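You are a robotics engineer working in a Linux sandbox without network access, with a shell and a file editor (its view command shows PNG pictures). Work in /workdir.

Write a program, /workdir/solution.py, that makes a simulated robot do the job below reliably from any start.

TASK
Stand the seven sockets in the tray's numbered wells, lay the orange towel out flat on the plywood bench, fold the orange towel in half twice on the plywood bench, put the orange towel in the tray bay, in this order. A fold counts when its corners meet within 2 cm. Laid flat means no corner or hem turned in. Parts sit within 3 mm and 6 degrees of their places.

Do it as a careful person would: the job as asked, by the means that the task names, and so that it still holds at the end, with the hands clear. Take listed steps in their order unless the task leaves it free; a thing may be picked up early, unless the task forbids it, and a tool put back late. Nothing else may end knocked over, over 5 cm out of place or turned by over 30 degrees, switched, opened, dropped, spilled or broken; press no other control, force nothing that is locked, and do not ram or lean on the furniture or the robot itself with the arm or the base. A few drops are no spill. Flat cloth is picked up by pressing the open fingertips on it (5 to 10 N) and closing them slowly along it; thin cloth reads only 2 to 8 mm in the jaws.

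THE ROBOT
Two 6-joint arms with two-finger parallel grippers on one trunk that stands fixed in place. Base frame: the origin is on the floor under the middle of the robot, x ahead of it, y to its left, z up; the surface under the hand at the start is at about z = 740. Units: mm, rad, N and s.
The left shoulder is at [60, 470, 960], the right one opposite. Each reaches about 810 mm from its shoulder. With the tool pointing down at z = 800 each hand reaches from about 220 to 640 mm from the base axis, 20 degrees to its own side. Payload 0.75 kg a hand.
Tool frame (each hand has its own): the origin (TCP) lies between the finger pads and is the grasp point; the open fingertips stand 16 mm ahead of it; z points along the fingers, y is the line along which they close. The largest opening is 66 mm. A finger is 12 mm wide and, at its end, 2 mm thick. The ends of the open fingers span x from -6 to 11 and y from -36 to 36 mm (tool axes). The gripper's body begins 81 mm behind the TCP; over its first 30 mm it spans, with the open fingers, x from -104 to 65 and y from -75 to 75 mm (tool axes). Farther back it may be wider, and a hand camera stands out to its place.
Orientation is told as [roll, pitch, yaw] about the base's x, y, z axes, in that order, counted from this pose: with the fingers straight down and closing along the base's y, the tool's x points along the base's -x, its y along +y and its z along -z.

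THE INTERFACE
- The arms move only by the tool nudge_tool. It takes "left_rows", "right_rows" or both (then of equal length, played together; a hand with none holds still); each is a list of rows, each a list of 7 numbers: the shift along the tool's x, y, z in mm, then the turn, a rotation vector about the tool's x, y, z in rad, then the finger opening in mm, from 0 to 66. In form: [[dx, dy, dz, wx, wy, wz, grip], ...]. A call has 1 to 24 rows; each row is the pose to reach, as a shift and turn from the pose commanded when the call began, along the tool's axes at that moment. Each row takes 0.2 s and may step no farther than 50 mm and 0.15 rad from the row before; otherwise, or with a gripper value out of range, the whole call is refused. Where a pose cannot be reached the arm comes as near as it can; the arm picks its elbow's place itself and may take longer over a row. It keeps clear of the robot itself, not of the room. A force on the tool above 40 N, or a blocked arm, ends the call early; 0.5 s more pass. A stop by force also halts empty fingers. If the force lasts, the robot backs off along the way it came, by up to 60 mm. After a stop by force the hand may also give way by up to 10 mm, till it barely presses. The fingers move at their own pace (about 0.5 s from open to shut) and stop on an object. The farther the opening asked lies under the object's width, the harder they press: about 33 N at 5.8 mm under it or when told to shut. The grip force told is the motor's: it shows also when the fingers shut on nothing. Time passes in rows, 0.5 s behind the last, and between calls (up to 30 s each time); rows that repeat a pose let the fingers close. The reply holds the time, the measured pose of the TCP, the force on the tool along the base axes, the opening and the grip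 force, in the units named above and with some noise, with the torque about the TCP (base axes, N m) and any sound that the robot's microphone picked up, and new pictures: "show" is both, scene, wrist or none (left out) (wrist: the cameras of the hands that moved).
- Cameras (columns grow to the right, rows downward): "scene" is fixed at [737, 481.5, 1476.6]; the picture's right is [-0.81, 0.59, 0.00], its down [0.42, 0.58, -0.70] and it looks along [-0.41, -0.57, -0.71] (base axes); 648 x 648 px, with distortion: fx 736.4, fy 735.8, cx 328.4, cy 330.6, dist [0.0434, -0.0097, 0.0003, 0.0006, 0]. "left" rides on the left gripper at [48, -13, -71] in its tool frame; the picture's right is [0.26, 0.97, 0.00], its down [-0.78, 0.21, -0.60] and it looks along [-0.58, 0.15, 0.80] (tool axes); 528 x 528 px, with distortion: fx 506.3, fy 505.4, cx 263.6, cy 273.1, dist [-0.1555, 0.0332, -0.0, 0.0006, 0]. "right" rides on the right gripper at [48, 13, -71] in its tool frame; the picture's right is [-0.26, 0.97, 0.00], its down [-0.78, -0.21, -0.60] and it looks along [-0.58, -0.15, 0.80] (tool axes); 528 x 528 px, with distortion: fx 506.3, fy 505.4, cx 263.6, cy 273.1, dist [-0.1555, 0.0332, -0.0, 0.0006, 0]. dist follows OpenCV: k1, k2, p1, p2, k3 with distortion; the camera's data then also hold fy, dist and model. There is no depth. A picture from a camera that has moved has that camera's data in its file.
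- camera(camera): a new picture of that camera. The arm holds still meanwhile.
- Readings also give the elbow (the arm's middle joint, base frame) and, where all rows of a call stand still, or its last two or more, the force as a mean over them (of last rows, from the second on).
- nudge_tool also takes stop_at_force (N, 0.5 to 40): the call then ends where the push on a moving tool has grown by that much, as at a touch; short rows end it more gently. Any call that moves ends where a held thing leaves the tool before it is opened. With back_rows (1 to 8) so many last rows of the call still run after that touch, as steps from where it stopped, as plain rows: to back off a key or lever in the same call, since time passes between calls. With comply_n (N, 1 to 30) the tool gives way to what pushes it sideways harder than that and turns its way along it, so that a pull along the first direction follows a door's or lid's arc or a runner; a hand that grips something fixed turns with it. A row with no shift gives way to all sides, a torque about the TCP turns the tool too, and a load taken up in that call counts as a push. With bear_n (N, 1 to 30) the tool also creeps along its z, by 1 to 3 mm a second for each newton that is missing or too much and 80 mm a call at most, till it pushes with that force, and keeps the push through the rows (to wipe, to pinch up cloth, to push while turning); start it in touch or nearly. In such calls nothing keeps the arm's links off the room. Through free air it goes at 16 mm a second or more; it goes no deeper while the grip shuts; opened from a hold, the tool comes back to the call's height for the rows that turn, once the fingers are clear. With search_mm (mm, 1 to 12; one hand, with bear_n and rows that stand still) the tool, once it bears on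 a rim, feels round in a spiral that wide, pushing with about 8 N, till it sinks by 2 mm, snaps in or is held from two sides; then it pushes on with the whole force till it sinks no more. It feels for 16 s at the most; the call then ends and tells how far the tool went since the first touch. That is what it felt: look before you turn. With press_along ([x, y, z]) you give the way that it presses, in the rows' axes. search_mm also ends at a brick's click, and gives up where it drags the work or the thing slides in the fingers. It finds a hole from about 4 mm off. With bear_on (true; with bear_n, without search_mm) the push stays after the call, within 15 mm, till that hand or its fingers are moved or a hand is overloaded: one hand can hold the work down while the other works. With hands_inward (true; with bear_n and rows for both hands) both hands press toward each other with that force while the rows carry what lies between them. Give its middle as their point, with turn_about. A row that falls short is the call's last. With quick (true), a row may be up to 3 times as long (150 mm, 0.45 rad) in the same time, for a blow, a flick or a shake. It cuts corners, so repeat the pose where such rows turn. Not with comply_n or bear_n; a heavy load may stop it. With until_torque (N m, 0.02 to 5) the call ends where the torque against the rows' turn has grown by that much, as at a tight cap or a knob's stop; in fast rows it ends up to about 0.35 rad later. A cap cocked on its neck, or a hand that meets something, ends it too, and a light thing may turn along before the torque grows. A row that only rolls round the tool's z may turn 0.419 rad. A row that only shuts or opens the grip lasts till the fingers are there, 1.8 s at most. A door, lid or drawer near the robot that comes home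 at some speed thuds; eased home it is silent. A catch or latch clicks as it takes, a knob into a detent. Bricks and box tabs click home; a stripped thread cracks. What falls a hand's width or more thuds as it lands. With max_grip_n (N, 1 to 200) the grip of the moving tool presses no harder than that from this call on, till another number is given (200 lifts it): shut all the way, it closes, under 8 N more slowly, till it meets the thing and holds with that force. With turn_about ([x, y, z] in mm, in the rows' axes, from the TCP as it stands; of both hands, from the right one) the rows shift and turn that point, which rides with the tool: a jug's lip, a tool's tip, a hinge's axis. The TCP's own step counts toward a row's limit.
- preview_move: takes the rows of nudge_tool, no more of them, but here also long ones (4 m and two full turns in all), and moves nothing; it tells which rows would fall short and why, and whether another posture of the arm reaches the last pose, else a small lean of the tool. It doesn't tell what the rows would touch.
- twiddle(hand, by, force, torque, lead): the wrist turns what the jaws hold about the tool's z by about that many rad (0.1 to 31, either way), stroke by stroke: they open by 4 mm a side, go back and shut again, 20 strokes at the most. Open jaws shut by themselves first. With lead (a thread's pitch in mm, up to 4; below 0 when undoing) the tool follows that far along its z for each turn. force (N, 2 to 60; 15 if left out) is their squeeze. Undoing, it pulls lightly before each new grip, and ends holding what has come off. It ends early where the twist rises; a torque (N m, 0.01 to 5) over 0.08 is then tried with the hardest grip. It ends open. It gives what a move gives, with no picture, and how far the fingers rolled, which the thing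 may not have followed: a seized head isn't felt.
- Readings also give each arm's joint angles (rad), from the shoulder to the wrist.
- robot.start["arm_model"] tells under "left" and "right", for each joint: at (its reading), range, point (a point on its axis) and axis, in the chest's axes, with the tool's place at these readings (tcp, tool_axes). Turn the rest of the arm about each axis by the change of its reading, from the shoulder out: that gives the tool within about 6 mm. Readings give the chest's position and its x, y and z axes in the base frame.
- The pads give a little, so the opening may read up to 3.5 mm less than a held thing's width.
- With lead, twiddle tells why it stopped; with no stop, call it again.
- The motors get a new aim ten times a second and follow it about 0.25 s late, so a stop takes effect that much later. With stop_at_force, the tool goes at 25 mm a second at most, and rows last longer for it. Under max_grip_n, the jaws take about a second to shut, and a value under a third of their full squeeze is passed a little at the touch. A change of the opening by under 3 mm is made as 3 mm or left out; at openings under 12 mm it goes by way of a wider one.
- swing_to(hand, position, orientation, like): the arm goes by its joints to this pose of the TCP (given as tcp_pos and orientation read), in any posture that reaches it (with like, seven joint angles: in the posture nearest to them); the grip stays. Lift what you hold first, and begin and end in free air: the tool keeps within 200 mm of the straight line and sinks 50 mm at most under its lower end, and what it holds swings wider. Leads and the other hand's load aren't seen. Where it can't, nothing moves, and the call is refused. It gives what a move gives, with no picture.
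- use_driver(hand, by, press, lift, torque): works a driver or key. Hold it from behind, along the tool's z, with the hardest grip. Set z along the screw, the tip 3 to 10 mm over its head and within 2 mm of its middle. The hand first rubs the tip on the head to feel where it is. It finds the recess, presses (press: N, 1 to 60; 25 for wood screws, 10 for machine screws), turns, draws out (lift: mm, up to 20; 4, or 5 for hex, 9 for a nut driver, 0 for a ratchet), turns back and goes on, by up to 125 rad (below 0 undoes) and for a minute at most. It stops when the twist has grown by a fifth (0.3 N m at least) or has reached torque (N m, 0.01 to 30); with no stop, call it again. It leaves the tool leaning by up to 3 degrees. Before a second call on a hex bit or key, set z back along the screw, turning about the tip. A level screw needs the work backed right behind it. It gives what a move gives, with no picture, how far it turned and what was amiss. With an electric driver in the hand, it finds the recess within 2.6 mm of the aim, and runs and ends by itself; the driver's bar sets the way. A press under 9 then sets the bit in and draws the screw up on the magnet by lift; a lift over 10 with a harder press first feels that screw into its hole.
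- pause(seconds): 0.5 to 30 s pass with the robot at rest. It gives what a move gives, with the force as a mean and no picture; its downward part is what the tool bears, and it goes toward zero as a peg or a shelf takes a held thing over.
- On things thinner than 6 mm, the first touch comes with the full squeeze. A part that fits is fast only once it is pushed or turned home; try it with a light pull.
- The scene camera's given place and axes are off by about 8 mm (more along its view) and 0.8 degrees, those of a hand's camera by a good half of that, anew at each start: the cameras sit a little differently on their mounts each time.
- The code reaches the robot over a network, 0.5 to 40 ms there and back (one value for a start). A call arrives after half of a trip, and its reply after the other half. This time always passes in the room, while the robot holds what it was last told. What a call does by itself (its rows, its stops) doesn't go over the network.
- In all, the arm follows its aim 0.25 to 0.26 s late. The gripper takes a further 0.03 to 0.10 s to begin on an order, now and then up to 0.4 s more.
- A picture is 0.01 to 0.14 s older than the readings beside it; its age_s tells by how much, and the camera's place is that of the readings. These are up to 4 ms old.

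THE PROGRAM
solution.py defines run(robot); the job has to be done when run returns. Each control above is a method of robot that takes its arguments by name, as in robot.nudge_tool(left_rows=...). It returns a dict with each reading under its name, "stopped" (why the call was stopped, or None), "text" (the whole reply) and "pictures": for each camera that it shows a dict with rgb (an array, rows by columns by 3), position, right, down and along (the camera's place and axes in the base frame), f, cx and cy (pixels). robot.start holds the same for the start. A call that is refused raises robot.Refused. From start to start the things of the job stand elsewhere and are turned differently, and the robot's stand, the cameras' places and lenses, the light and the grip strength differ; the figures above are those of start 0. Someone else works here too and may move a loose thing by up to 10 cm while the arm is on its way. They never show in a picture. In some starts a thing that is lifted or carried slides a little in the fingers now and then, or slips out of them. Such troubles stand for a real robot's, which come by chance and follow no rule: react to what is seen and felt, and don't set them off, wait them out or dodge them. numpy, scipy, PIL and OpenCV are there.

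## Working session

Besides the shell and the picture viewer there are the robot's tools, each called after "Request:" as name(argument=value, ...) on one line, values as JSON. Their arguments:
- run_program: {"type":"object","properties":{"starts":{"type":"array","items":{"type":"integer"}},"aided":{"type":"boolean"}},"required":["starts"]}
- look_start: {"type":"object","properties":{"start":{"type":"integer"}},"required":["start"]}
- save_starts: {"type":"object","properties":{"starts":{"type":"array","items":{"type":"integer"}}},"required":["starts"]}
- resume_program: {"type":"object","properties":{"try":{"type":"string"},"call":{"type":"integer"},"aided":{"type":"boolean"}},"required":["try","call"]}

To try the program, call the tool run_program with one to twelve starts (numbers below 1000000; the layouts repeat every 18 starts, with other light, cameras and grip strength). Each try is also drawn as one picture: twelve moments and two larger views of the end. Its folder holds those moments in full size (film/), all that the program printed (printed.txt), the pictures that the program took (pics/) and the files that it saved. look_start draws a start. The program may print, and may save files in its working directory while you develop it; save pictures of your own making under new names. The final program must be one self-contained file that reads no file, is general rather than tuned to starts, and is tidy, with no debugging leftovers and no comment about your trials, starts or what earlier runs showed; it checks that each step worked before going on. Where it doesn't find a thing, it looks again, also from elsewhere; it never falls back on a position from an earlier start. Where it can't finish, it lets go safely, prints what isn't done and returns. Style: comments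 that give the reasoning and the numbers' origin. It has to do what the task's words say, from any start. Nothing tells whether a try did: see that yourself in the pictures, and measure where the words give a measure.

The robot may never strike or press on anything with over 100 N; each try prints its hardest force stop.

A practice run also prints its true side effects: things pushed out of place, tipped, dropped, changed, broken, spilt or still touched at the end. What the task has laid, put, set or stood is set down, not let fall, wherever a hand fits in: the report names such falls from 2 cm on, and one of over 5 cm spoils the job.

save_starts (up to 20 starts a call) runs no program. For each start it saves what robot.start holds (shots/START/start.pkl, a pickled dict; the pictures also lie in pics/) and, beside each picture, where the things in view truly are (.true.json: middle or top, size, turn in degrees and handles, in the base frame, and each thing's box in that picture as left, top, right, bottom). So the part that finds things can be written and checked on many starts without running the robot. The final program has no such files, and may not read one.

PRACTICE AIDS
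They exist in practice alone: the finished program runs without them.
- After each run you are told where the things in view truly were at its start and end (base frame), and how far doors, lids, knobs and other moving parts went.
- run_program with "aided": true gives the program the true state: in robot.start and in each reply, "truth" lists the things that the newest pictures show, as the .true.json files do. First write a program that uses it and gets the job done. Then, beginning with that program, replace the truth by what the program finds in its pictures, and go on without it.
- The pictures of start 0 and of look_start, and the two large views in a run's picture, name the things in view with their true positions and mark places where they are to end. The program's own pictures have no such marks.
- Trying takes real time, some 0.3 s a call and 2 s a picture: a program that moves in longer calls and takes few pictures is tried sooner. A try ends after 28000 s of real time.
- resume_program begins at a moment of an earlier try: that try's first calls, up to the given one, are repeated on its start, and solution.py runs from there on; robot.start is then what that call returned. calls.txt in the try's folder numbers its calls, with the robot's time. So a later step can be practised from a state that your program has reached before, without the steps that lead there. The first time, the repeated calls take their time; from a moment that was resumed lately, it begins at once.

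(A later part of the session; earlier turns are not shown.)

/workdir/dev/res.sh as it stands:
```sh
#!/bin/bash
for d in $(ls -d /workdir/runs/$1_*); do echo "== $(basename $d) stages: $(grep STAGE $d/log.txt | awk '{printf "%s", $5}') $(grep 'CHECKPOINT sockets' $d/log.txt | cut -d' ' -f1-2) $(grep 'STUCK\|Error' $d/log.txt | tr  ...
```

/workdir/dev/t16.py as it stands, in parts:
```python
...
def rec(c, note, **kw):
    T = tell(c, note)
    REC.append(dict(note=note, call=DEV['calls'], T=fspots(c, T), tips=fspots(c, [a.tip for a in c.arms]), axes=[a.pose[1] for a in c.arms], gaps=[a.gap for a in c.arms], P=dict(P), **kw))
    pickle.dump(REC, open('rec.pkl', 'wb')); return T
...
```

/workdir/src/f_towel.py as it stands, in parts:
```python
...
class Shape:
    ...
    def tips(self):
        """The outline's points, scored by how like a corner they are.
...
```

```bash
cd /workdir/dev; cat > r3.py <<'E'
import pickle, glob, sys, re, numpy as np
np.set_printoptions(precision=0, suppress=True, linewidth=220)
rows=[]
for f in sorted(glob.glob(f'/workdir/runs/{sys.argv[1]}_*/rec.pkl')):
    R=pickle.load(open(f,'rb')); name=f.split('/')[-2][4:]
    L=[l for l in open(f.replace('rec.pkl','log.txt'))]
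    for i,r in enumerate(R):
        if r['note']!='f1 start' or i+1>=len(R): continue
        h=R[i+1]; seg=[l for l in L if l.startswith('[') and r['call']<=int(l[1:].split()[0])<=h['call']]
        pin=[l for l in seg if 'hem pinched' in l]
        if not pin: continue
        T=np.array(eval(re.search(r'\[\[.*?\]\]',pin[0]).group())); tips=np.array(eval(re.search(r'tips (\[\[.*?\]\])',pin[0]).group(1)))
        near=np.argsort(r['T'][:,0])[:2]; near=near[np.argsort(r['T'][near,1])]; far=[k for k in range(4) if k not in near]; 
        far=[ {0:3,3:0,1:2,2:1}[k] if abs(r['T'][{0:3,3:0,1:2,2:1}[k],1]-r['T'][k,1])<100 else {0:1,1:0,2:3,3:2}[k] for k in near]
        P=r['P']; s=f"{name[5:]} #{r['call']} o{P['open']} g{P['grip']:3d}"
        pr=[l for l in seg if 'pressed' in l]
        for k in (0,1):
            a,b=r['T'][near[0]],r['T'][near[1]]; hem=a[0]+(b[0]-a[0])*(tips[k,1]-a[1])/(b[1]-a[1])
            t0=np.array([float(x) for x in re.search(r'pressed \[(.*?)\]',pr[k]).group(1).split()]); p1=[l for l in seg if '] pinch ' in l][k]
            t1=np.array([float(x) for x in re.search(r'tip \[(.*?)\]',p1).group(1).split()])
            s+=f" | g{h['gaps'][k]:4.1f} tip-hem {tips[k,0]-hem:3.0f} moved {(t1-t0)[0]:3.0f} z0 {t0[2]-740:2.0f} z1 {tips[k,2]:2.0f} s_hang {290-(h['tips'][k,2]-h['T'][far[k],2]):3.0f} corner {T[near[k]]-tips[k]} farmv {T[far[k],0]-r['T'][far[k],0]:2.0f}"
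        rows.append((P['open'],s))
for r in sorted(rows): print(r[1])
E
python3 r3.py 045; grep -h "TOWEL \(f2\|un\|st\) \|PARAMS.*\(hold\|part\)" ../runs/045_*/log.txt | sed 's/\.00//g; s/, /,/g; s/TOWEL //; s/ open [0-9.]*//' | cut -c1-170
```

```text
74 #266 o26 g200 | g 2.8 tip-hem  17 moved   6 z0  3 z1  3 s_hang  23 corner [-12 -29   0] farmv  0 | g 3.2 tip-hem  18 moved  10 z0  2 z1  2 s_hang  -3 corner [-17  35   5] farmv  0
74 #413 o26 g200 | g 2.4 tip-hem  13 moved   5 z0  3 z1  7 s_hang  -2 corner [ -4 -24   6] farmv -3 | g 2.8 tip-hem  16 moved   5 z0  2 z1  2 s_hang  10 corner [-14  24  14] farmv -5
77 #251 o26 g200 | g 2.7 tip-hem  11 moved  10 z0  2 z1  2 s_hang   7 corner [-11 -27  10] farmv  1 | g 2.7 tip-hem  17 moved  11 z0  0 z1  2 s_hang  12 corner [-2 23 13] farmv -8
77 #299 o26 g 14 | g 2.7 tip-hem   7 moved   4 z0  2 z1  2 s_hang   2 corner [ -8 -23   4] farmv -4 | g 2.7 tip-hem   9 moved   6 z0  0 z1  0 s_hang   6 corner [-10  22   7] farmv -4
77 #544 o26 g200 | g 2.3 tip-hem  12 moved   6 z0  2 z1  4 s_hang   3 corner [-12 -21   2] farmv -1 | g 2.0 tip-hem  11 moved  10 z0  0 z1  1 s_hang   3 corner [-9 20  4] farmv  0
80 #467 o26 g 14 | g 2.7 tip-hem   4 moved   2 z0  2 z1  6 s_hang   1 corner [ -8 -34  -3] farmv -3 | g 3.0 tip-hem   7 moved   6 z0  4 z1  4 s_hang  12 corner [-1 31  3] farmv -4
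80 #564 o26 g 14 | g 2.9 tip-hem   6 moved   4 z0  2 z1  2 s_hang   3 corner [ -9 -29   1] farmv -4 | g 2.9 tip-hem  10 moved  10 z0  4 z1  3 s_hang  11 corner [-3 27 20] farmv -5
85 #334 o26 g 14 | g 2.7 tip-hem  10 moved   6 z0  4 z1  4 s_hang   3 corner [ -9 -36  11] farmv -5 | g 2.9 tip-hem  10 moved   8 z0  2 z1  1 s_hang  11 corner [-3 29 19] farmv -7
74 #315 o33 g 14 | g 4.0 tip-hem  20 moved  12 z0  3 z1  3 s_hang  18 corner [ -1 -20   8] farmv -7 | g 3.2 tip-hem  23 moved  10 z0  2 z1  2 s_hang  19 corner [-14  16  20] farmv -8
74 #512 o33 g 14 | g 4.4 tip-hem  25 moved  13 z0  3 z1  3 s_hang  25 corner [ -3 -25   7] farmv -3 | g 4.0 tip-hem  25 moved  14 z0  2 z1  2 s_hang  26 corner [-12  21   5] farmv -0
74 #767 o33 g200 | g 3.0 tip-hem  25 moved  14 z0  3 z1  3 s_hang   9 corner [-11 -25   7] farmv -1 | g 2.8 tip-hem  20 moved  12 z0  2 z1  2 s_hang   9 corner [-4 32 22] farmv -10
75 #485 o33 g200 | g 2.9 tip-hem  20 moved  11 z0  3 z1  3 s_hang   8 corner [-17 -25  10] farmv -5 | g 2.6 tip-hem  17 moved  10 z0  0 z1  1 s_hang   8 corner [-4 20 19] farmv -2
75 #624 o33 g200 | g 3.4 tip-hem  16 moved   9 z0  3 z1  3 s_hang  25 corner [-13 -22   6] farmv -10 | g 2.9 tip-hem  18 moved  12 z0  1 z1  1 s_hang  15 corner [-2 25  6] farmv  0
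77 #348 o33 g200 | g 3.1 tip-hem  18 moved   9 z0  1 z1  2 s_hang   8 corner [-11 -33  14] farmv -9 | g 2.7 tip-hem  18 moved  11 z0  0 z1  0 s_hang  28 corner [-6 24 29] farmv -3
77 #593 o33 g200 | g 2.7 tip-hem  21 moved  12 z0  1 z1  2 s_hang  11 corner [ -3 -22  14] farmv -5 | g 3.1 tip-hem  17 moved  11 z0  0 z1  0 s_hang  13 corner [-6 26 16] farmv -4
77 #642 o33 g200 | g 2.3 tip-hem  15 moved   8 z0  1 z1  1 s_hang   3 corner [ -6 -23   3] farmv -7 | g 3.1 tip-hem  20 moved  11 z0  0 z1  0 s_hang  39 corner [-10  22  12] farmv -5
78 #421 o33 g 14 | g 6.1 tip-hem  19 moved  12 z0  3 z1  3 s_hang 107 corner [-13 -27  40] farmv -4 | g 6.1 tip-hem  30 moved   6 z0 10 z1 10 s_hang 308 corner [-28  23  -7] farmv 12
78 #637 o33 g200 | g 3.1 tip-hem  25 moved  10 z0  2 z1  3 s_hang  31 corner [-11 -19   9] farmv -0 | g 3.9 tip-hem  22 moved   8 z0  5 z1  4 s_hang  29 corner [-10  20   9] farmv -5
80 #419 o33 g200 | g 2.7 tip-hem  14 moved  10 z0  2 z1  2 s_hang  22 corner [ -5 -24  12] farmv -6 | g 2.9 tip-hem  10 moved  11 z0  4 z1  4 s_hang   8 corner [ 4 29 12] farmv -7
80 #738 o33 g200 | g 2.9 tip-hem  14 moved  12 z0  2 z1  2 s_hang  27 corner [  0 -18  18] farmv  5 | g 2.9 tip-hem  12 moved  12 z0  4 z1  4 s_hang  16 corner [-2 17 11] farmv -3
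85 #392 o33 g200 | g 3.2 tip-hem  20 moved  10 z0  4 z1  4 s_hang  11 corner [ -4 -21  15] farmv -7 | g 2.6 tip-hem  20 moved  11 z0  2 z1  3 s_hang   6 corner [-6 17 17] farmv  1
85 #530 o33 g200 | g 2.6 tip-hem  13 moved   9 z0  4 z1  5 s_hang   5 corner [ -2 -20   9] farmv -3 | g 2.7 tip-hem  13 moved   7 z0  1 z1  2 s_hang  19 corner [-2 21 16] farmv -5
85 #577 o33 g 14 | g 3.0 tip-hem  15 moved   8 z0  5 z1  5 s_hang   5 corner [ -8 -27  11] farmv -8 | g 2.9 tip-hem  18 moved  10 z0  1 z1  1 s_hang  15 corner [-8 26 19] farmv -5
85 #669 o33 g200 | g 2.9 tip-hem  15 moved   9 z0  5 z1  4 s_hang   7 corner [-11 -21   6] farmv -8 | g 2.9 tip-hem  20 moved  10 z0  2 z1  2 s_hang   9 corner [-10  23   4] farmv -0
74 #364 o42 g200 | g 2.6 tip-hem  29 moved  12 z0  3 z1  3 s_hang  31 corner [-13 -32  31] farmv -7 | g 3.6 tip-hem  35 moved  17 z0  2 z1  2 s_hang  22 corner [-16  22  19] farmv -2
74 #463 o42 g 14 | g 4.8 tip-hem  34 moved  16 z0  3 z1  5 s_hang  18 corner [ -4 -20   1] farmv  2 | g 3.0 tip-hem  35 moved  19 z0  2 z1  2 s_hang  22 corner [-4 16 27] farmv -1
74 #561 o42 g 14 | g 4.4 tip-hem  29 moved  16 z0  3 z1  3 s_hang  93 corner [ -4 -24   4] farmv -4 | g 6.4 tip-hem  38 moved  14 z0  4 z1  5 s_hang 309 corner [-14  21   1] farmv 10
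75 #532 o42 g 14 | g 4.3 tip-hem  25 moved  13 z0  3 z1  3 s_hang  21 corner [-17 -25   0] farmv -6 | g 4.6 tip-hem  23 moved  13 z0  1 z1  1 s_hang  23 corner [-13  26  10] farmv -2
75 #578 o42 g 14 | g 3.8 tip-hem  26 moved  16 z0  2 z1  3 s_hang  17 corner [ -7 -26  18] farmv -4 | g 2.9 tip-hem  26 moved  15 z0  1 z1  2 s_hang  19 corner [ 0 15 31] farmv -2
77 #397 o42 g 14 | g 4.3 tip-hem  27 moved  14 z0  1 z1  1 s_hang  28 corner [-16 -26   9] farmv -8 | g 3.1 tip-hem  26 moved  16 z0 -1 z1  0 s_hang  22 corner [-2 29 28] farmv -2
77 #446 o42 g200 | g 3.5 tip-hem  28 moved  16 z0  2 z1  4 s_hang  18 corner [ -7 -34  25] farmv -1 | g 2.3 tip-hem  29 moved  14 z0 -0 z1  2 s_hang  21 corner [-7 16 30] farmv  7
77 #495 o42 g 14 | g 4.3 tip-hem  26 moved  13 z0  1 z1  2 s_hang  27 corner [-15 -26   4] farmv -7 | g 3.5 tip-hem  25 moved  16 z0 -0 z1  0 s_hang  30 corner [-2 32 15] farmv -5
78 #324 o42 g 14 | g 4.5 tip-hem  33 moved  12 z0  3 z1  3 s_hang  23 corner [-16 -28   0] farmv -4 | g 2.9 tip-hem  31 moved  14 z0  3 z1  4 s_hang  32 corner [-5 35 24] farmv -13
78 #373 o42 g200 | g 5.2 tip-hem  30 moved  13 z0  2 z1  3 s_hang 219 corner [-17 -28  10] farmv -5 | g 6.5 tip-hem  33 moved  15 z0  5 z1  6 s_hang 304 corner [-18  28  -3] farmv 15
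80 #324 o42 g200 | g 4.0 tip-hem  21 moved  14 z0  2 z1  2 s_hang  23 corner [ -3 -24   1] farmv  4 | g 3.0 tip-hem  19 moved  15 z0  2 z1  3 s_hang  19 corner [ 5 16 11] farmv -2
80 #372 o42 g 14 | g 4.4 tip-hem  27 moved  16 z0  2 z1  2 s_hang  22 corner [ -6 -22   5] farmv -2 | g 2.7 tip-hem  26 moved  17 z0  4 z1  5 s_hang   8 corner [ 5 15 14] farmv  5
80 #517 o42 g 14 | g 4.4 tip-hem  19 moved  13 z0  2 z1  2 s_hang  21 corner [ -1 -21   2] farmv -7 | g 4.8 tip-hem  22 moved  14 z0  3 z1  3 s_hang  21 corner [-6 18  2] farmv -6
85 #438 o42 g 14 | g 4.5 tip-hem  27 moved  14 z0  4 z1  5 s_hang  21 corner [ -2 -22   0] farmv -2 | g 4.4 tip-hem  27 moved  13 z0  1 z1  1 s_hang  23 corner [-9 21  7] farmv -6
85 #484 o42 g 14 | g 4.5 tip-hem  25 moved  10 z0  5 z1  5 s_hang  23 corner [-15 -32   3] farmv -5 | g 2.9 tip-hem  32 moved  13 z0  1 z1  3 s_hang  13 corner [-11  20  22] farmv 13
85 #623 o42 g200 | g 4.2 tip-hem  24 moved  11 z0  4 z1  4 s_hang  22 corner [ -4 -21   1] farmv -7 | g 3.0 tip-hem  28 moved  14 z0  1 z1  1 s_hang  26 corner [-1  1 28] farmv -1
[812 1403s] PARAMS {'open': 42,'rel': 'wipe','hold': 58,'grip': 200,'z': 26,'short': 0}
[813 1403s] f2 start [[21,461,16],[25,472,5],[14,38,3],[23,31,7]] top 759 tips [[35,-371,270],[75,408,352]] [66.0,66.0]
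[822 1419s] f2 pinched [[20,449,22],[40,473,3],[14,47,3],[23,39,7]] top 768 tips [[34,-371,270],[88,444,4]] [66.0,6.0]
[827 1426s] f2 over [[20,37,32],[51,104,42],[14,46,3],[23,38,8]] top 807 tips [[34,-371,270],[81,64,27]] [66.0,4.8]
[831 1430s] f2 laid [[18,34,12],[13,47,24],[14,46,3],[23,39,7]] top 782 tips [[34,-371,270],[78,17,77]] [66.0,48.0]
[833 1433s] PARAMS {'open': 48,'rel': 'free','part': 0.3,'z': 28}
[834 1433s] st start [[18,34,12],[13,47,24],[14,46,3],[23,39,7]] top 782 tips [[34,-371,270],[113,145,336]] [66.0,66.0]
[843 1450s] st pinched [[33,48,32],[29,59,43],[20,47,3],[35,48,22]] top 783 tips [[62,69,9],[35,427,269]] [9.0,66.0]
[847 1460s] st over [[215,-219,74],[211,-207,77],[218,-49,75],[221,-226,62]] top 817 tips [[246,-212,46],[35,427,270]] [6.8,66.0]
[850 1464s] st laid [[213,-257,14],[198,-242,23],[249,-69,33],[218,-253,11]] top 814 tips [[246,-235,99],[35,427,270]] [50.0,66.0]
[669 1077s] PARAMS {'open': 35,'rel': 'free','hold': 58,'grip': 200,'z': 30,'short': 70}
[670 1077s] f2 start [[81,461,9],[67,477,8],[34,43,3],[38,33,8]] top 778 tips [[77,-421,271],[164,42,348]] [66.0,65.8]
[678 1092s] f2 pinched [[84,468,10],[79,482,14],[33,49,3],[38,39,8]] top 784 tips [[76,-421,270],[128,461,6]] [66.0,3.8]
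[686 1103s] PARAMS {'open': 42,'rel': 'slide','hold': 58,'grip': 200,'z': 22,'short': 70}
[687 1103s] f2 start [[80,468,8],[71,483,6],[33,49,3],[38,39,8]] top 784 tips [[76,-422,270],[56,71,351]] [66.0,65.5]
[695 1116s] f2 pinched [[87,475,9],[84,489,5],[33,57,3],[38,46,8]] top 783 tips [[76,-422,270],[128,458,2]] [66.0,8.6]
[700 1123s] f2 over [[10,135,5],[43,127,29],[33,57,3],[38,46,8]] top 799 tips [[76,-422,270],[101,138,25]] [66.0,4.3]
[704 1127s] f2 laid [[9,136,6],[40,125,21],[33,57,3],[38,46,8]] top 777 tips [[76,-422,270],[96,100,101]] [66.0,18.2]
[715 1144s] un pinched [[12,131,3],[48,122,21],[36,59,3],[42,49,9]] top 777 tips [[76,-422,270],[98,144,8]] [66.0,10.1]
[720 1150s] un over [[11,440,28],[46,435,36],[31,76,3],[37,65,9]] top 790 tips [[76,-422,270],[99,444,17]] [66.0,9.0]
[724 1154s] un laid [[13,477,4],[47,501,7],[31,76,3],[37,65,9]] top 770 tips [[76,-422,270],[89,464,81]] [66.0,47.8]
[730 1162s] PARAMS {'open': 42,'rel': 'wipe','hold': 42,'grip': 200,'z': 22,'short': 70}
[731 1162s] f2 start [[13,477,4],[47,501,7],[31,76,3],[37,65,9]] top 770 tips [[76,-422,270],[60,101,347]] [66.0,65.8]
[739 1175s] f2 pinched [[19,476,22],[52,473,2],[31,76,3],[37,65,9]] top 774 tips [[76,-422,270],[56,460,2]] [66.0,6.6]
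[744 1182s] f2 over [[30,168,50],[63,187,21],[31,76,3],[37,65,8]] top 797 tips [[76,-422,270],[70,171,23]] [66.0,6.5]
[748 1186s] f2 laid [[34,123,16],[58,180,30],[31,75,3],[37,65,8]] top 786 tips [[76,-422,270],[69,128,83]] [66.0,48.2]
[761 1217s] un pinched [[38,121,22],[68,168,45],[36,76,3],[44,67,7]] top 787 tips [[76,-422,270],[96,144,5]] [66.0,7.7]
[766 1224s] un over [[34,473,32],[72,393,19],[23,93,3],[30,83,8]] top 774 tips [[76,-422,270],[95,464,17]] [66.0,4.1]
[770 1228s] un laid [[31,482,4],[72,392,21],[23,93,3],[30,83,8]] top 775 tips [[76,-422,270],[89,486,78]] [66.0,47.8]
[688 1069s] PARAMS {'open': 35,'rel': 'free','hold': 58,'grip': 200,'z': 22,'short': 70}
[689 1069s] f2 start [[60,487,5],[29,468,3],[33,41,12],[20,55,5]] top 758 tips [[84,-378,270],[101,397,351]] [65.9,65.9]
[698 1086s] f2 pinched [[70,464,7],[45,469,30],[33,42,12],[20,56,5]] top 771 tips [[82,-379,270],[92,452,2]] [65.9,4.7]
[703 1093s] f2 over [[65,148,28],[40,136,53],[33,42,12],[20,56,5]] top 797 tips [[82,-379,270],[89,136,22]] [65.9,3.9]
[707 1097s] f2 laid [[48,123,42],[34,101,25],[33,42,12],[20,56,5]] top 790 tips [[82,-379,270],[87,118,79]] [65.9,41.0]
[718 1113s] un pinched [[48,116,38],[37,101,27],[35,51,14],[22,60,5]] top 789 tips [[82,-379,270],[87,122,5]] [65.9,9.0]
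[723 1120s] un over [[41,408,3],[40,453,52],[17,412,30],[-19,324,-48]] top 792 tips [[82,-379,270],[89,442,17]] [65.9,8.2]
[727 1124s] un laid [[41,402,3],[39,500,3],[14,404,22],[-15,328,-52]] top 795 tips [[82,-379,270],[82,464,79]] [65.9,47.6]
[685 1324s] PARAMS {'open': 42,'rel': 'wipe','hold': 42,'grip': 200,'z': 26,'short': 0}
[686 1324s] f2 start [[21,454,7],[46,465,3],[50,30,3],[40,27,8]] top 759 tips [[198,24,341],[83,481,272]] [66.0,66.0]
[695 1340s] f2 pinched [[32,452,7],[50,453,3],[50,30,3],[40,27,8]] top 759 tips [[80,-318,269],[71,432,5]] [66.0,4.0]
[704 1355s] PARAMS {'open': 42,'rel': 'wipe','hold': 42,'grip': 200,'z': 26,'short': 0}
[705 1355s] f2 start [[16,449,7],[41,454,3],[50,30,3],[40,27,8]] top 759 tips [[108,32,342],[82,475,271]] [66.0,65.8]
[714 1375s] f2 pinched [[17,433,31],[44,428,3],[50,30,3],[40,27,8]] top 773 tips [[80,-319,268],[62,430,5]] [66.0,7.5]
[719 1382s] f2 over [[39,49,58],[62,64,30],[50,30,3],[40,26,9]] top 800 tips [[79,-319,268],[78,63,29]] [66.0,6.8]
[723 1386s] f2 laid [[42,15,17],[65,31,31],[50,30,3],[40,27,5]] top 780 tips [[79,-319,268],[76,20,76]] [66.0,47.9]
[725 1389s] PARAMS {'open': 42,'rel': 'free','part': 0.45,'z': 28}
[726 1389s] st start [[42,15,17],[65,31,31],[50,30,3],[40,27,5]] top 780 tips [[79,-319,268],[119,146,342]] [66.0,65.8]
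[735 1406s] st pinched [[54,19,27],[71,44,29],[57,30,3],[48,25,4]] top 781 tips [[90,48,10],[82,477,269]] [8.1,65.8]
[739 1414s] st over [[39,67,60],[65,75,53],[-14,94,3],[46,45,41]] top 800 tips [[84,72,36],[82,477,269]] [6.8,65.8]
[742 1418s] st laid [[38,25,5],[53,56,18],[-16,100,2],[34,37,3]] top 795 tips [[81,48,90],[82,477,270]] [49.6,65.8]
[783 1274s] PARAMS {'open': 42,'rel': 'slide','hold': 42,'grip': 200,'z': 22,'short': 70}
[784 1274s] f2 start [[30,459,9],[50,460,3],[53,28,3],[36,36,3]] top 759 tips [[89,-419,269],[95,369,354]] [65.9,65.7]
[793 1291s] f2 pinched [[44,447,38],[53,443,4],[51,32,3],[34,39,3]] top 778 tips [[88,-419,269],[68,439,4]] [65.9,9.7]
[798 1298s] f2 over [[41,128,53],[52,147,27],[51,32,3],[34,39,3]] top 793 tips [[88,-419,269],[68,142,24]] [65.9,9.5]
[802 1302s] f2 laid [[34,96,11],[52,117,31],[51,32,3],[34,39,3]] top 787 tips [[88,-419,269],[68,102,100]] [65.9,23.6]
[815 1333s] un pinched [[35,95,12],[52,114,30],[63,35,3],[59,38,8]] top 790 tips [[87,-419,269],[105,115,7]] [65.9,7.4]
[820 1340s] un over [[26,411,17],[47,372,28],[15,325,3],[70,357,42]] top 805 tips [[87,-419,269],[105,430,20]] [65.9,2.7]
[824 1344s] un laid [[27,413,13],[44,367,26],[15,327,3],[69,344,41]] top 819 tips [[87,-419,269],[99,451,76]] [65.9,47.7]
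[714 1103s] PARAMS {'open': 42,'rel': 'free','hold': 58,'grip': 200,'z': 30,'short': 70}
[715 1103s] f2 start [[40,476,9],[27,455,12],[27,26,12],[10,44,3]] top 762 tips [[80,-468,268],[81,65,347]] [66.0,65.9]
[723 1118s] f2 pinched [[54,481,14],[38,467,21],[26,36,12],[10,54,3]] top 768 tips [[79,-469,268],[100,453,3]] [66.0,6.0]
[728 1124s] f2 over [[41,166,64],[10,135,42],[26,36,12],[10,54,3]] top 804 tips [[79,-470,268],[75,145,30]] [66.0,5.3]
[732 1128s] f2 laid [[21,116,23],[7,117,11],[26,36,12],[10,54,3]] top 777 tips [[79,-470,268],[72,124,92]] [66.0,47.8]
[743 1144s] un pinched [[21,116,30],[10,118,9],[28,43,14],[12,58,3]] top 781 tips [[78,-470,268],[80,136,8]] [66.0,7.7]
[748 1151s] un over [[24,453,43],[33,385,23],[24,54,13],[8,69,3]] top 803 tips [[78,-470,269],[80,438,17]] [66.0,7.3]
[752 1155s] un laid [[28,496,7],[11,472,8],[24,54,13],[8,69,3]] top 763 tips [[79,-470,269],[75,458,79]] [66.0,47.6]
[758 1163s] PARAMS {'open': 35,'rel': 'slide','hold': 58,'grip': 200,'z': 22,'short': 70}
[759 1163s] f2 start [[28,496,7],[11,472,8],[24,54,13],[8,69,3]] top 763 tips [[78,-470,269],[68,98,346]] [66.0,65.7]
[767 1176s] f2 pinched [[39,496,15],[19,478,15],[25,54,13],[9,69,3]] top 772 tips [[78,-470,269],[88,472,4]] [66.0,4.9]
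[772 1183s] f2 over [[13,160,38],[1,159,7],[25,54,13],[9,69,3]] top 800 tips [[78,-470,269],[70,164,23]] [66.0,4.3]
[776 1188s] f2 laid [[7,160,16],[-1,160,6],[25,54,13],[9,69,3]] top 778 tips [[78,-470,269],[66,124,105]] [66.0,18.3]
[787 1204s] un pinched [[15,156,18],[2,166,7],[26,69,13],[10,83,3]] top 778 tips [[78,-470,269],[79,181,10]] [66.0,4.5]
[792 1210s] un over [[12,469,16],[-17,307,-16],[17,85,13],[1,101,3]] top 774 tips [[78,-470,269],[80,455,17]] [66.0,4.4]
[796 1214s] un laid [[21,504,16],[-17,306,-17],[17,85,13],[1,101,3]] top 775 tips [[78,-470,269],[74,475,79]] [66.0,47.8]
```

```bash
cd /workdir/dev; cat ../src/e_sockets.py | sed -n 1,270p
```

```text
# ======================================================================================
# Sockets
# ======================================================================================

# Outer diameter and height of each size, measured in pictures; a well is 1.8 mm wider.
DIAMETER = dict(zip(SIZES, (16.2, 18.8, 21.7, 24.7, 27.5, 31.1, 34.5)))
HEIGHT = dict(zip(SIZES, (37.0, 38.0, 39.0, 40.0, 42.0, 43.0, 45.0)))
DRIVE = {size: 9.5 if size < 17 else 12.7 for size in SIZES}
CHAMFER, WELL_DEPTH = 1.0, 14.2
# Fingertips over the socket's foot. A deep grasp keeps the socket from pivoting on the pads,
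# and still brings it to within 4 mm of the well's floor.
GRASP_HEIGHT = 12.0
TRAVEL = BENCH + 70.0       # clears seated sockets (53 mm over the bench) and the heap of cloth
SURE = 0.52                 # edge agreement: sockets reach 0.6 to 0.8, clutter 0.4
FAIR = 0.44                 # the flanks of a fallen socket mirror the bench, so it reaches less


class Socket:
    """A socket's size and pose: the middle of its foot, and axes whose z points to its mouth."""

    def __init__(self, size, foot, axes=np.eye(3), score=0.0):
        self.size, self.foot, self.axes, self.score = size, np.array(foot, float), axes, score
        self.radius, self.height = DIAMETER[size] / 2, HEIGHT[size]

    @classmethod
    def lying(cls, size, ground, towards):
        """A socket on its side over a point of the ground, with its mouth towards a bearing."""
        axes = turn(towards * UP) @ turn(np.pi / 2 * Y_AXIS)
        return cls(size, ground + DIAMETER[size] / 2 * UP - HEIGHT[size] / 2 * axes[:, 2], axes)

    @property
    def top(self):
        return self.foot + self.height * self.axes[:, 2]

    @property
    def middle(self):
        return (self.foot + self.top) / 2

    @property
    def fallen(self):
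        return self.tilt > 0.8

    @property
    def tilt(self):
        return float(np.arccos(np.clip(self.axes[2, 2], -1, 1)))

    def body(self):
        """Points round the foot and the mouth."""
        ring = self.radius * np.array([heading(angle) for angle in np.arange(12) * np.pi / 6]) @ self.axes.T
        return np.vstack([self.foot + ring, self.top + ring])

    def distance(self, points):
        """How far points lie outside the socket."""
        local = (points - self.foot) @ self.axes
        return np.maximum(np.linalg.norm(local[..., :2], axis=-1) - self.radius,
                          np.abs(local[..., 2] - self.height / 2) - self.height / 2)

    def grasp(self, yaw, lean):
        """The tool's pose, with yaw and lean in the socket's own axes, that centres it on the pads."""
        axes = tool_axes(yaw, lean)
        ahead = np.clip(11 * np.tan(lean) - 1.5, 7 - self.radius, self.radius - 7)
        tip = (GRASP_HEIGHT + 7 * np.sin(abs(lean))) * UP + ahead * heading(yaw)
        return self.foot + self.axes @ (tip - TIP * axes[:, 2]), self.axes @ axes

    def carried(self, old, new):
        """This socket after the hand that holds it has gone from one pose to another."""
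        spin = new[1] @ old[1].T
        return Socket(self.size, new[0] + spin @ (self.foot - old[0]), spin @ self.axes, self.score)

    def outline(self, eye):
        """The edges that show from eye, about the middle of the mouth: points and directions."""
        r, h, c = self.radius, self.height, CHAMFER
        sight = self.axes.T @ (eye - self.top)
        angle = np.arange(36) * np.pi / 18
        out, along = np.c_[np.cos(angle), np.sin(angle), 0 * angle], np.c_[-np.sin(angle), np.cos(angle), 0 * angle]
        near = out @ sight > r
        edges = [(r * out - c * UP, along, (out + UP) @ sight > r), (r * out - h * UP, along, near | (sight[2] < -h))]
        if not -h < sight[2] < 0:       # an end shows: the mouth's hexagon, or the square drive in the foot
            z, flats, width = (0, 6, self.size) if sight[2] > 0 else (-h, 4, DRIVE[self.size])
            flat, slide = np.divmod((np.arange(36) + 0.5) * flats / 36, 1)
            side = np.c_[-np.sin(flat * 2 * np.pi / flats), np.cos(flat * 2 * np.pi / flats), 0 * flat]
            hole = width / 2 * (np.cross(side, UP) + 6 / flats * (slide[:, None] - 0.5) * side)
            edges += [((r - c) * out + z * UP, along, ...), (hole + z * UP, side, ...)]
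        if norm(sight[:2]) > 1.5 * r:
            for graze in np.array([-1, 1]) * np.arccos(r / norm(sight[:2])):
                line = r * heading(bearing(sight) + graze) - np.linspace(0.15, 0.95, 9)[:, None] * h * UP
                edges.append((line, np.tile(UP, (9, 1)), ...))
        return tuple(np.vstack([edge[k][edge[2]] for edge in edges]) @ self.axes.T for k in (0, 1))

    def gleams(self, view):
        """True if the rim round the mouth shows as bright grey steel, unlike wood or an empty well.

        Against the picture's median, steel has under 0.5 of the warmth and over 0.75 of the blue;
        an empty well, whose edges fit nearly as well, has over 0.8 and under 0.5.
        """
        ring = np.array([[heading(k * np.pi / 12) for k in range(24)]]) @ self.axes.T
        rim, seen = view.resample(self.top + (self.radius - CHAMFER + 0.55 * self.size) / 2 * ring)
        if seen.sum() < 6:
            return False
        (red, _, blue), (usual_red, _, usual_blue) = (np.median(rgb + 8.0, 0) for rgb in (rim[seen], view.rgb[view.free][::50]))
        return np.log(red / blue) < 0.65 * np.log(usual_red / usual_blue) and blue > 0.6 * usual_blue

    def fitted(self, view, shifts, turns=(), blurs=(0.8, 0.55, 0.4, 0.28, 0.25, 0.25), count=300):
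        """The pose nearby whose edges run best along those in the picture.

        shifts and turns list the ways in which the pose is unsure, each as long as the doubt.
        Polished steel mirrors its surroundings, so only the edges' direction counts, not their
        sign. The search draws poses at random and closes in on the best (cross-entropy method),
        in a picture blurred by fewer millimetres in each round.
        """
        random = np.random.default_rng(0)
        ways = np.array([[*shift, 0, 0, 0] for shift in shifts] + [[0, 0, 0, *spin] for spin in turns])
        mean, spread, socket = np.zeros(len(ways) + 1), np.diag([1.0] * len(ways) + [0.6]), self
        for blur in blurs:
            points, along = socket.outline(view.pos)
            draws = random.normal(size=(count, len(mean))) @ spread.T
            draws[0] = 0
            steps = draws[:, :-1] @ ways + np.outer(draws[:, -1], np.r_[0, 0, 0, socket.axes[:, 2]])
            spins = Rotation.from_rotvec(steps[:, 3:]).as_matrix()
            # Only the hole shows a turn about the axis; the silhouette must not turn with it.
            tilts = Rotation.from_rotvec(draws[:, :-1] @ ways[:, 3:]).as_matrix()
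            inner = (np.linalg.norm(np.cross(points, socket.axes[:, 2]), axis=1) < self.radius - CHAMFER - 0.01)[None, :, None]
            moved, ahead = (np.where(inner, p @ spins.swapaxes(1, 2), p @ tilts.swapaxes(1, 2))
                            + socket.top + steps[:, None, :3] for p in (points, points + 0.3 * along))
            pixels = blur * view.focal[0] / norm(self.top - view.pos)
            scores = view.agreement(moved, ahead, 2 ** (np.clip(round(2 * np.log2(pixels)), -1, 6) / 2))
            order = np.argsort(0.002 * ((mean + draws)[:, :-1] ** 2).sum(1) - scores)[:count // 10]
            weights = np.linspace(1, 0.1, len(order)) ** 2
            best = np.average(draws[order], 0, weights)
            spread = np.linalg.cholesky(1.2 * np.cov(draws[order].T, aweights=weights) + 0.04 * spread @ spread.T)
            mean, step = mean + best, np.average(steps[order], 0, weights)
            axes = turn(step[3:]) @ socket.axes
            socket = Socket(self.size, socket.top + step[:3] - self.height * axes[:, 2], axes, scores[order[0]])
        return socket


def spot_standing(view, tray, near, reach, sizes):
    """The upright sockets of these sizes round a point; on the tray only if that point is.

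    Rings of each size are tried all over the picture, rectified at the height of the mouths;
    the best places are then fitted with the whole outline of the sizes that come into question.
    """
    grid, level = Grid(near[:2] - reach, near[:2] + reach, 0.8), tray.ground(near) + HEIGHT[17]
    flat = view.rectified(grid, level)
    edges = flat.edges(1.2) * flat.free
    offset = (np.indices((53, 53)).T - 26) @ [1, 1j] * grid.step
    scores = []
    for size in SIZES:
        rings = sum(np.exp(-((np.abs(offset) - radius) / 0.9) ** 2) for radius in (DIAMETER[size] / 2 - 0.3, 0.53 * size))
        kernel = rings * np.exp(2j * np.angle(offset)) / rings.sum()
        scores.append(sum(cv2.filter2D(part(edges).astype(np.float32), -1, part(kernel)) for part in (np.real, np.imag)))
    found = []
    for index in peaks(np.max(scores, 0) * ((tray.distance(grid.points(level)) > 4) | (tray.distance(near) < 0)), 10, 0.25)[:10]:
        pixel, likely = view.project(at(grid.place(index), level)), SIZES[np.argmax([score[index] for score in scores])]
        guesses = [Socket(size, at(view.hit(pixel, z + HEIGHT[size]), z))
                   for size in sizes if size >= likely - 3 for z in BENCH + np.array([0, TRAY_FLOOR, TRAY_ROW_TOP])]
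        fits = [guess.fitted(view, np.diag([1, 1, 0.5]), count=200) for guess in guesses if tray.ground(guess.foot) == guess.foot[2]]
        found += sorted((fit for fit in fits if fit.score > SURE and fit.gleams(view)), key=lambda fit: -fit.score)[:1]
    return found


def fit_lying(view, tray, size, middle, towards):
    """A socket lying about along a bearing, fitted with its mouth at the one end and at the other."""
    guesses = (Socket.lying(size, at(middle, tray.ground(middle)), towards + k * np.pi) for k in (0, 1))
    return [guess.fitted(view, np.diag([2.5, 2.5, 0.5]), [0.08 * UP], (1.2, 0.8, 0.55, 0.4, 0.28, 0.25), 200) for guess in guesses]


def spot_lying(view, tray, near, reach, sizes):
    """The fallen sockets of these sizes round a point: patches of grey steel on the warm wood."""
    grid = Grid(near[:2] - reach, near[:2] + reach, 1.0)
    points, (red, _, blue) = grid.points(BENCH + 14), cv2.split(cv2.GaussianBlur(view.rgb.astype(np.float32), (0, 0), 1.0) + 8)
    warmth, seen = view.resample(points, np.log(red / blue))
    seen &= tray.local(points)[..., 0] > -255
    labels, count = ndimage.label(ndimage.binary_opening(seen & (warmth < 0.55 * np.median(warmth[seen])), iterations=3))
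    found = []
    for label in range(1, count + 1):
        patch = points[labels == label]
        middle, sides, angle = cv2.minAreaRect(patch[:, :2].astype(np.float32))
        likely = sorted((size for size in sizes if 0.5 < len(patch) / (DIAMETER[size] * HEIGHT[size]) < 1.6),
                        key=lambda size: abs(DIAMETER[size] - min(sides)))
        fits = [fit for size in likely[:3] for k in (0, 1) if 28 < sides[k] < 62
                for fit in fit_lying(view, tray, size, at(middle, BENCH), np.radians(angle + 90 * k))]
        dbg("   patch", np.round(middle), np.round(sides), [(f.size, round(float(f.score), 2)) for f in fits]) if fits else None  #DBG
        found += sorted((fit for fit in fits if fit.score > FAIR), key=lambda fit: -fit.score)[:1]
    return found


class SocketWork(Cell):
    """Finds the sockets and stands each in its well."""

    def __init__(self, robot):
        super().__init__(robot)
        self.loose = []         # sockets known to be outside their wells
        self.seated = set()     # sizes seen standing in their wells
        self.cloth = []         # points of the bench seen covered by the towel
        self.mirages = []       # places that turned out to hold no socket that can be taken

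    def in_well(self, size):
        return Socket(size, self.tray.well(size) - WELL_DEPTH * UP)

    def obstacles(self, without=None):
        return [s for s in self.loose if s is not without] + [self.in_well(size) for size in self.seated]

    def unseated(self):
        return sorted(set(SIZES) - self.seated)

    # ---- finding ----

    def remember(self, sockets):
        """Note sightings; of two at one place, the surer stands. A size may be one off until seen close."""
        for socket in sockets:
            refuted = sum(norm(socket.middle - place) < 10 for place in self.mirages)
            rivals = [s for s in self.loose if norm(s.middle - socket.middle) < 15 or (s.fallen and s.size == socket.size)]
            if (refuted < 1 + 2 * (socket.score > 0.62)
                    and all(norm(self.in_well(size).middle - socket.middle) > 15 for size in self.seated)
                    and all((not socket.fallen, socket.score) > (not s.fallen, s.score) for s in rivals)):
                self.loose = [s for s in self.loose if s not in rivals] + [socket]

    def shows_seated(self, view, size):
        """True if the picture shows the socket standing on the floor of its well, 14 mm under the rim."""
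        wanted = self.in_well(size)
        seen = wanted.fitted(view, np.diag([1.5, 1.5, 2]), 0.03 * np.eye(3)[:2])
        dbg("check", size, seen.score, seen.top - wanted.top, np.degrees(seen.tilt))  #DBG
        return seen.score > SURE and norm(seen.top - wanted.top) < 6 and seen.gleams(view)

    def review_wells(self):
        """Look along the row: find the tray anew, and see which sockets stand in their wells."""
        known, self.seated = self.seated, set()
        for y in (-60, 60, -120, 120):
            arm = self.look_down(self.tray.place(WELL_X, y, 40), 300)
            if arm:
                view = self.look(arm)
                fitted, _, agree = snap_to_tray(view, self.tray, 120, known)
                moved = tray_as_seen(self.tray, view, fitted, self.tray.well(17))
                dbg("review", agree, moved.well(17) - self.tray.well(17))  #DBG
                if agree > 60 and norm(moved.well(17) - self.tray.well(17)) > 6:
                    self.tray = moved
                self.seated |= {size for size in self.unseated() if self.shows_seated(view, size)}
            if y > 0 and self.seated >= known:
                return

    def survey(self, first=None):
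        """Look down on the bench, place after place, until all loose sockets are found."""
        strip = [self.tray.place(-170, y, 30) for y in (130, -30, -190, -350)]
        wider = [self.tray.place(x, y, 30) for x, y in ((-190, 270), (-200, 50), (-200, -110), (-20, 70), (-20, -70), (-60, -260),
                                                        (-150, -480), (-30, 230), (80, -260), (60, -450))]
        self.loose, self.cloth, views = [], [], []
        for target in ([] if first is None else [at(first, BENCH + 30)]) + strip + wider:
            arm = self.look_down(target, 330)
            if arm:
                views.append((self.look(arm), target))
                view = views[-1][0]
                self.remember(spot_standing(view, self.tray, target, 190, self.unseated()))
                places = Grid(target - 190, target + 190, 6).points(BENCH + 10)
                orange, seen = view.resample(places, view.orange(self.tray))
                self.cloth += list(places[seen & (orange > 0.5)])
            # Edges tell a fallen socket's size poorly, so those are sought once the others are known.
            for view, place in views if len(views) >= len(strip) or len(self.obstacles()) == len(SIZES) - 1 else ():
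                for socket in self.obstacles():
                    view.hide(socket.body(), 3)
                self.remember(spot_lying(view, self.tray, place, 190, set(SIZES) - {s.size for s in self.obstacles()}))
            dbg("survey", target, [(s.size, s.foot[:2].round(1), round(s.score, 2), int(s.fallen)) for s in self.loose])  #DBG
            if len(self.obstacles()) >= len(SIZES):
                return

    def find_mouth(self, socket):
        """A fallen socket as seen from beyond its ends, or None if it is no longer there."""
        line, lead, fits = bearing(socket.axes[:, 2]), 0.0, []
        for towards in sorted((line, line + np.pi), key=lambda angle: -np.cos(angle)):
            arm = self.look_down(socket.middle, 260, unit(heading(towards) - UP))
```

```bash
cd /workdir/dev; cat ../src/e_sockets.py | sed -n 270,520p
```

```text
            arm = self.look_down(socket.middle, 260, unit(heading(towards) - UP))
            if arm and abs(lead) < 0.06:
                view = self.look(arm)
                seen = fit_lying(view, self.tray, socket.size, socket.middle, line)
                dbg("mouth", socket.size, [round(float(f.score), 2) for f in seen], unit(view.pos - socket.middle) @ heading(line))  #DBG
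                if max(fit.score for fit in seen) > FAIR:
                    lead, fits = lead + seen[0].score - seen[1].score, seen
            if abs(lead) > 0.06:
                break
        return fits[int(lead < 0)] if fits else None

    def close_look(self, arm, socket):
        """The socket as seen from just behind the grasp, or None if it is no longer there."""
        view = self.look(arm)
        if socket.fallen:
            seen = [socket.fitted(view, np.diag([2, 2, 0.5]), [0.04 * UP], (1.2, 0.8, 0.55, 0.4, 0.28))]
        else:
            seen = spot_standing(view, self.tray, socket.foot, 45, self.unseated())
        return max((s for s in seen if norm(s.foot - socket.foot) < 12 and s.score > FAIR), key=lambda s: s.score, default=None)

    # ---- planning ----

    def best_grasp(self, arm, socket, lean, spare, others):
        """Cost and pose of the roomiest grasp with this lean; a fallen socket leaves one yaw only."""
        best = (np.inf, None)
        for yaw in [bearing(socket.axes.T @ UP * -lean)] if socket.fallen else np.arange(48) * np.pi / 24:
            pos, axes = socket.grasp(yaw, lean)
            if arm.reaches(pos, axes) and arm.reaches(pos + 70 * UP, axes, 10):
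                cost = 0.5 * abs(arm.angles(pos, axes)[5])
                if cost < best[0]:
                    room = self.clearance((pos, axes), 2 * socket.radius + spare, others, self.cloth)
                    best = min(best, (cost + 0.12 * max(8 - room, 0) ** 2, (pos, axes)), key=lambda option: option[0])
        return best

    def plan(self, socket, goal):
        """The cheapest way to make socket into goal: cost, arm, and the tool's pose at both.

        The hand's body clears the bench up to a lean of 0.85 rad, just enough to right a fallen
        socket: it is taken leaning from its mouth's side, and stood up leaning the other way.
        """
        others, best = self.obstacles(socket), (np.inf, None, None, None)
        leans = np.arange(0, 0.61, 0.1)
        if socket.fallen:
            leans = np.outer((1.57, 1.35, 1.1) if goal.fallen else (0.82,), (1, -1)).ravel()
        for lean in leans:
            for arm in self.arms:
                cost = 8 * (abs(lean) - leans[0]) ** 2
                start = self.best_grasp(arm, socket, lean, 14, others) if cost < best[0] else (np.inf, None)
                if cost + start[0] < best[0]:
                    end = self.best_grasp(arm, goal, lean, 10, others)
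                    best = min(best, (cost + start[0] + end[0], arm, start[1], end[1]), key=lambda option: option[0])
        return best

    def free_places(self, socket):
        """Places on the bench with room for the socket, those between the arms first."""
        places = [self.tray.place(x, y - self.tray.pos[1], 0) for y in sorted(range(-250, 251, 25), key=abs) for x in (-190, -215, -160)]
        return [place for place in places if self.tray.distance(place) > 40
                and all(s.distance(place + 10 * UP) > 42 for s in self.obstacles(socket))
                and np.linalg.norm(np.reshape(self.cloth, (-1, 3)) - place, axis=1).min(initial=99) > 35]

    def stopover(self, socket):
        """A pose on the free bench that the socket can be given, and from which it can go on."""
        places = self.free_places(socket)
        steps = [(Socket(socket.size, place), self.in_well(socket.size)) for place in places]
        if socket.fallen:
            steps += [(Socket.lying(socket.size, place, k * np.pi / 4), Socket(socket.size, place)) for place in places for k in range(8)]
        loose, self.loose = self.loose, [s for s in self.loose if s is not socket]
        goal = next((goal for limit in (4, 6) for goal, then in steps
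                     if self.plan(socket, goal)[0] < limit and self.plan(goal, then)[0] < limit), None)
        self.loose = loose
        return goal

    def next_step(self, socket):
        """The socket's next pose, and plan's way to it."""
        goal = self.in_well(socket.size)
        way = (np.inf, None, None, None) if socket.fallen else self.plan(socket, goal)
        stop = self.stopover(socket) if way[0] > 6 else None
        return (stop, self.plan(socket, stop)) if stop else (goal, way)

    # ---- handling ----

    def pick(self, arm, socket, pose):
        """Grasp the socket. Returns it if the fingers' gap fits its size (the pads give by about 0.6 mm)."""
        miss = self.creep(arm, pose, pose[1][:, 2], (42, 22, 8, 0), grip=2 * socket.radius + 14)
        for _ in range(2):
            if norm(miss) > 2.5:
                miss = self.creep(arm, pose, UP, (0,))
        dbg("pick miss", miss)  #DBG
        if norm(miss) < 5:
            self.set_grip(arm, 0, rows=2)
            size = min(SIZES, key=lambda size: abs(DIAMETER[size] - 0.6 - arm.gap)) if socket.fallen else socket.size
            if abs(DIAMETER[size] - 0.6 - arm.gap) < 1.4:
                return Socket(size, socket.foot, socket.axes)
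        self.let_go(arm, 2 * socket.radius + 14)
        return None

    def let_go(self, arm, opening):
        """Open the fingers and draw them back along their length."""
        self.set_grip(arm, opening, rows=2)
        pos, axes = arm.goal
        self.move(arm, (pos + axes[:, 2] * 70 / axes[2, 2], axes), step=18)

    def look_in_hand(self, arm, expected):
        """Measure how the socket sits in the fingers. Returns it, or None, and the picture."""
        view, (x, y, z) = self.look(arm), arm.pose[1].T
        bare = view.placed(view.pos, view.axes)
        bare.free = np.ones_like(view.free)
        held = expected.fitted(bare, [2 * x, 1.5 * y, 2 * z], [0.03 * x, 0.06 * y])
        if held.score < 0.6:        # it has slid or pivoted on the pads
            guesses = [Socket(held.size, arm.tip + turn(pivot * y) @ (expected.foot - arm.tip) + slide * z, turn(pivot * y) @ expected.axes)
                       for slide in (-4, 0, 5, 10, 15) for pivot in (-0.4, -0.2, 0, 0.2, 0.4)]
            held = max((guess.fitted(bare, [3 * x, 1.5 * y, 3 * z], [0.03 * x, 0.1 * y], (1.2, 0.8, 0.55, 0.4, 0.28), 200)
                        for guess in guesses), key=lambda fit: fit.score)
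        held = held.fitted(bare, [0.5 * x, 0.4 * y, 0.5 * z], [0.012 * x, 0.02 * y], (0.28, 0.25, 0.2, 0.2))
        dbg("in hand", held.score, "foot", arm.pose[1].T @ (held.foot - arm.tip), "change", arm.pose[1].T @ (held.foot - expected.foot), np.degrees(held.tilt))  #DBG
        return held if held.score > SURE else None, view

    def follow_tray(self, view, hidden):
        """Correct the tray's place by a close picture, if that shows enough of its edges."""
        for socket in hidden:
            view.hide(socket.body(), 4)
        fitted, _, agree = fit_to_tray(view, self.tray, (14, 9, 6, 4, 3), [0.002, 0.002, 0.012, 3, 3, 0.5])
        dbg("tray", agree)  #DBG
        if agree >= 14:
            self.tray = tray_as_seen(self.tray, view, fitted, self.tray.well(hidden[0].size))

    def sink(self, arm, held, axes):
        """Feel the held socket into its well with the tool turned to axes; True once it is in.

        Every move leaves the wrist about a millimetre off, which is all the play there is. So
        the foot is kept pressed on the rim by some 3 N (the arm yields 1 mm to a newton) and
        steered by the readings, in a widening spiral, until it sinks. Harder, it would pivot
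        between the pads or drag the tray.
        """
        well, (pos, now) = self.tray.well(held.size), arm.pose
        hold = now.T @ (held.foot - pos)
        enough = min(WELL_DEPTH, (axes @ (TIP * UP - hold))[2] - 5.5 * abs(axes[2, 0])) - 3
        self.creep(arm, (well + 2 * UP - axes @ hold, axes), -UP, (32, 18, 8, 3, 0))
        lag, push, last = (arm.goal[0] - arm.pose[0])[2], 3.0, -np.inf
        for step in range(18):
            pos, now = arm.pose
            miss = well - pos - now @ hold
            dbg("   sink", step, miss)  #DBG
            if miss[2] > enough:
                return True
            if miss[2] > 2:     # inside: the wall steers, and only its friction has to be overcome
                push, steer = push + 1.5 if miss[2] < last + 1 else 3.5, 0.3 * miss
            else:
                push, steer = 3.0, 0.8 * (miss + 0.16 * max(step - 5, 0) * heading(2.0 * step))
            if push > 9:
                break
            last = miss[2]
            self.play({arm: [(at(arm.goal[0] + steer, pos[2] + lag - push), arm.goal[1])]})
        return False

    def seat(self, arm, held, pose):
        """Bring the held socket over its well and stand it there. Returns it if it is still held."""
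        axes = pose[1]
        for _ in range(5):
            hold = arm.pose[1].T @ (held.foot - arm.pose[0])
            # Looking from behind the grasp shows the well's rim beside the socket's foot.
            over = self.tray.well(held.size) - axes @ hold + axes[:, 2] * (TRAVEL - 3 - BENCH - TRAY_ROW_TOP) / axes[2, 2]
            before = arm.pose
            self.move(arm, (at(arm.goal[0], max(arm.goal[0][2], over[2] + 8)), arm.goal[1]), (over + 8 * UP, axes), (over, axes), step=30)
            if arm.gap < held.radius:
                return None
            held = held.carried(before, arm.pose)
            seen, view = self.look_in_hand(arm, held)
            if seen is None:
                break
            self.follow_tray(view, [seen] + self.obstacles())
            before = arm.pose
            axes = turn(np.cross(seen.axes[:, 2], UP)) @ before[1]
            if self.sink(arm, seen, axes):
                return self.let_go(arm, 2 * held.radius + 10)
            held = seen.carried(before, arm.pose)
        return held

    def set_down(self, arm, held, goal, pose):
        """Put the held socket on the bench. False if it is lost on the way."""
        before = arm.pose
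        over = pose[0] + (TRAVEL - BENCH) * UP
        self.move(arm, (at(arm.goal[0], max(arm.goal[0][2], over[2])), arm.goal[1]), (over, pose[1]), step=30)
        if arm.gap < held.radius:
            return False
        held = self.look_in_hand(arm, held.carried(before, arm.pose))[0] or held.carried(before, arm.pose)
        axes = turn(np.cross(held.axes[:, 2], goal.axes[:, 2])) @ arm.pose[1]
        miss = self.creep(arm, (goal.foot - axes @ arm.pose[1].T @ (held.foot - arm.pose[0]), axes), -UP, (30, 12, 3, -2))
        dbg("set down", miss, arm.force)  #DBG
        self.let_go(arm, 2 * held.radius + 14)
        self.loose.append(goal)
        return True

    def put_back(self, arm, held):
        """Stand a socket that will not go into its well on the nearest free place."""
        for place in sorted(self.free_places(held), key=lambda place: norm(place - held.foot)):
            for spin in (0, 0.5, -0.5, 1, -1):
                goal = Socket(held.size, place, turn(spin * UP) @ turn(np.cross(held.axes[:, 2], UP)) @ held.axes)
                pose = (place + goal.axes @ held.axes.T @ (arm.pose[0] - held.foot), goal.axes @ held.axes.T @ arm.pose[1])
                if arm.reaches(*pose) and self.clearance(pose, 2 * held.radius + 14, self.obstacles()) > 3:
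                    return self.set_down(arm, held, goal, pose)
        raise Stuck("there is no room to put a socket down")

    def transfer(self, socket):
        """Take one socket a step nearer to its well. False if things are not as believed."""
        self.loose.remove(socket)
        seen = self.find_mouth(socket) if socket.fallen else socket
        for _ in range(3):
            goal, (_, arm, start, end) = self.next_step(seen) if seen else (None, [None] * 4)
            if arm is None:
                self.mirages.append(socket.middle)
                return False
            socket = seen
            dbg("TRANSFER", socket.size, socket.foot, socket.axes[:, 2], "to", goal.foot, goal.axes[:, 2], arm.name)  #DBG
            self.park(self.other(arm))
            self.travel(arm, (start[0] + start[1][:, 2] * 62 / start[1][2, 2], start[1]), grip=OPEN)
            seen = self.close_look(arm, socket)
            dbg("close", seen and (seen.size, seen.foot - socket.foot, seen.score))  #DBG
            if seen and seen.size == socket.size and norm(seen.foot - socket.foot) < 4:
                break
        else:
            return False
        held = self.pick(arm, seen, (start[0] + at(seen.middle - socket.middle, 0), start[1]))
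        if held is None:
            return False
        if self.tray.distance(goal.foot) > 0:
            goal = Socket.lying(held.size, at(goal.middle, BENCH), bearing(goal.axes[:, 2])) if goal.fallen else Socket(held.size, goal.foot)
            return self.set_down(arm, held, goal, end)
        held = self.seat(arm, held, end)
        if held and arm.gap > held.radius:
            self.put_back(arm, held)
        elif arm.grip > 0:
            self.set_grip(arm, OPEN)
            self.seated |= {size for size in [seen.size] if self.shows_seated(self.look(arm), size)}
        return seen.size in self.seated

    def stand_sockets(self):
        self.survey()
        for _ in range(4 * len(SIZES)):
            # The roomiest first: each one gone makes room for the rest. Fallen ones need the most.
            socket = min((s for s in self.loose if s.size not in self.seated), default=None,
                         key=lambda s: 1e3 if s.fallen else min(self.plan(s, self.in_well(s.size))[0], 1e4))
            if socket is None or not self.transfer(socket):
                self.review_wells()
                if not self.unseated():
                    return
                self.survey(socket and socket.middle)
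                if socket is None and not self.loose:
                    break
        raise Stuck(f"sockets not in their wells: {self.unseated()}")
```

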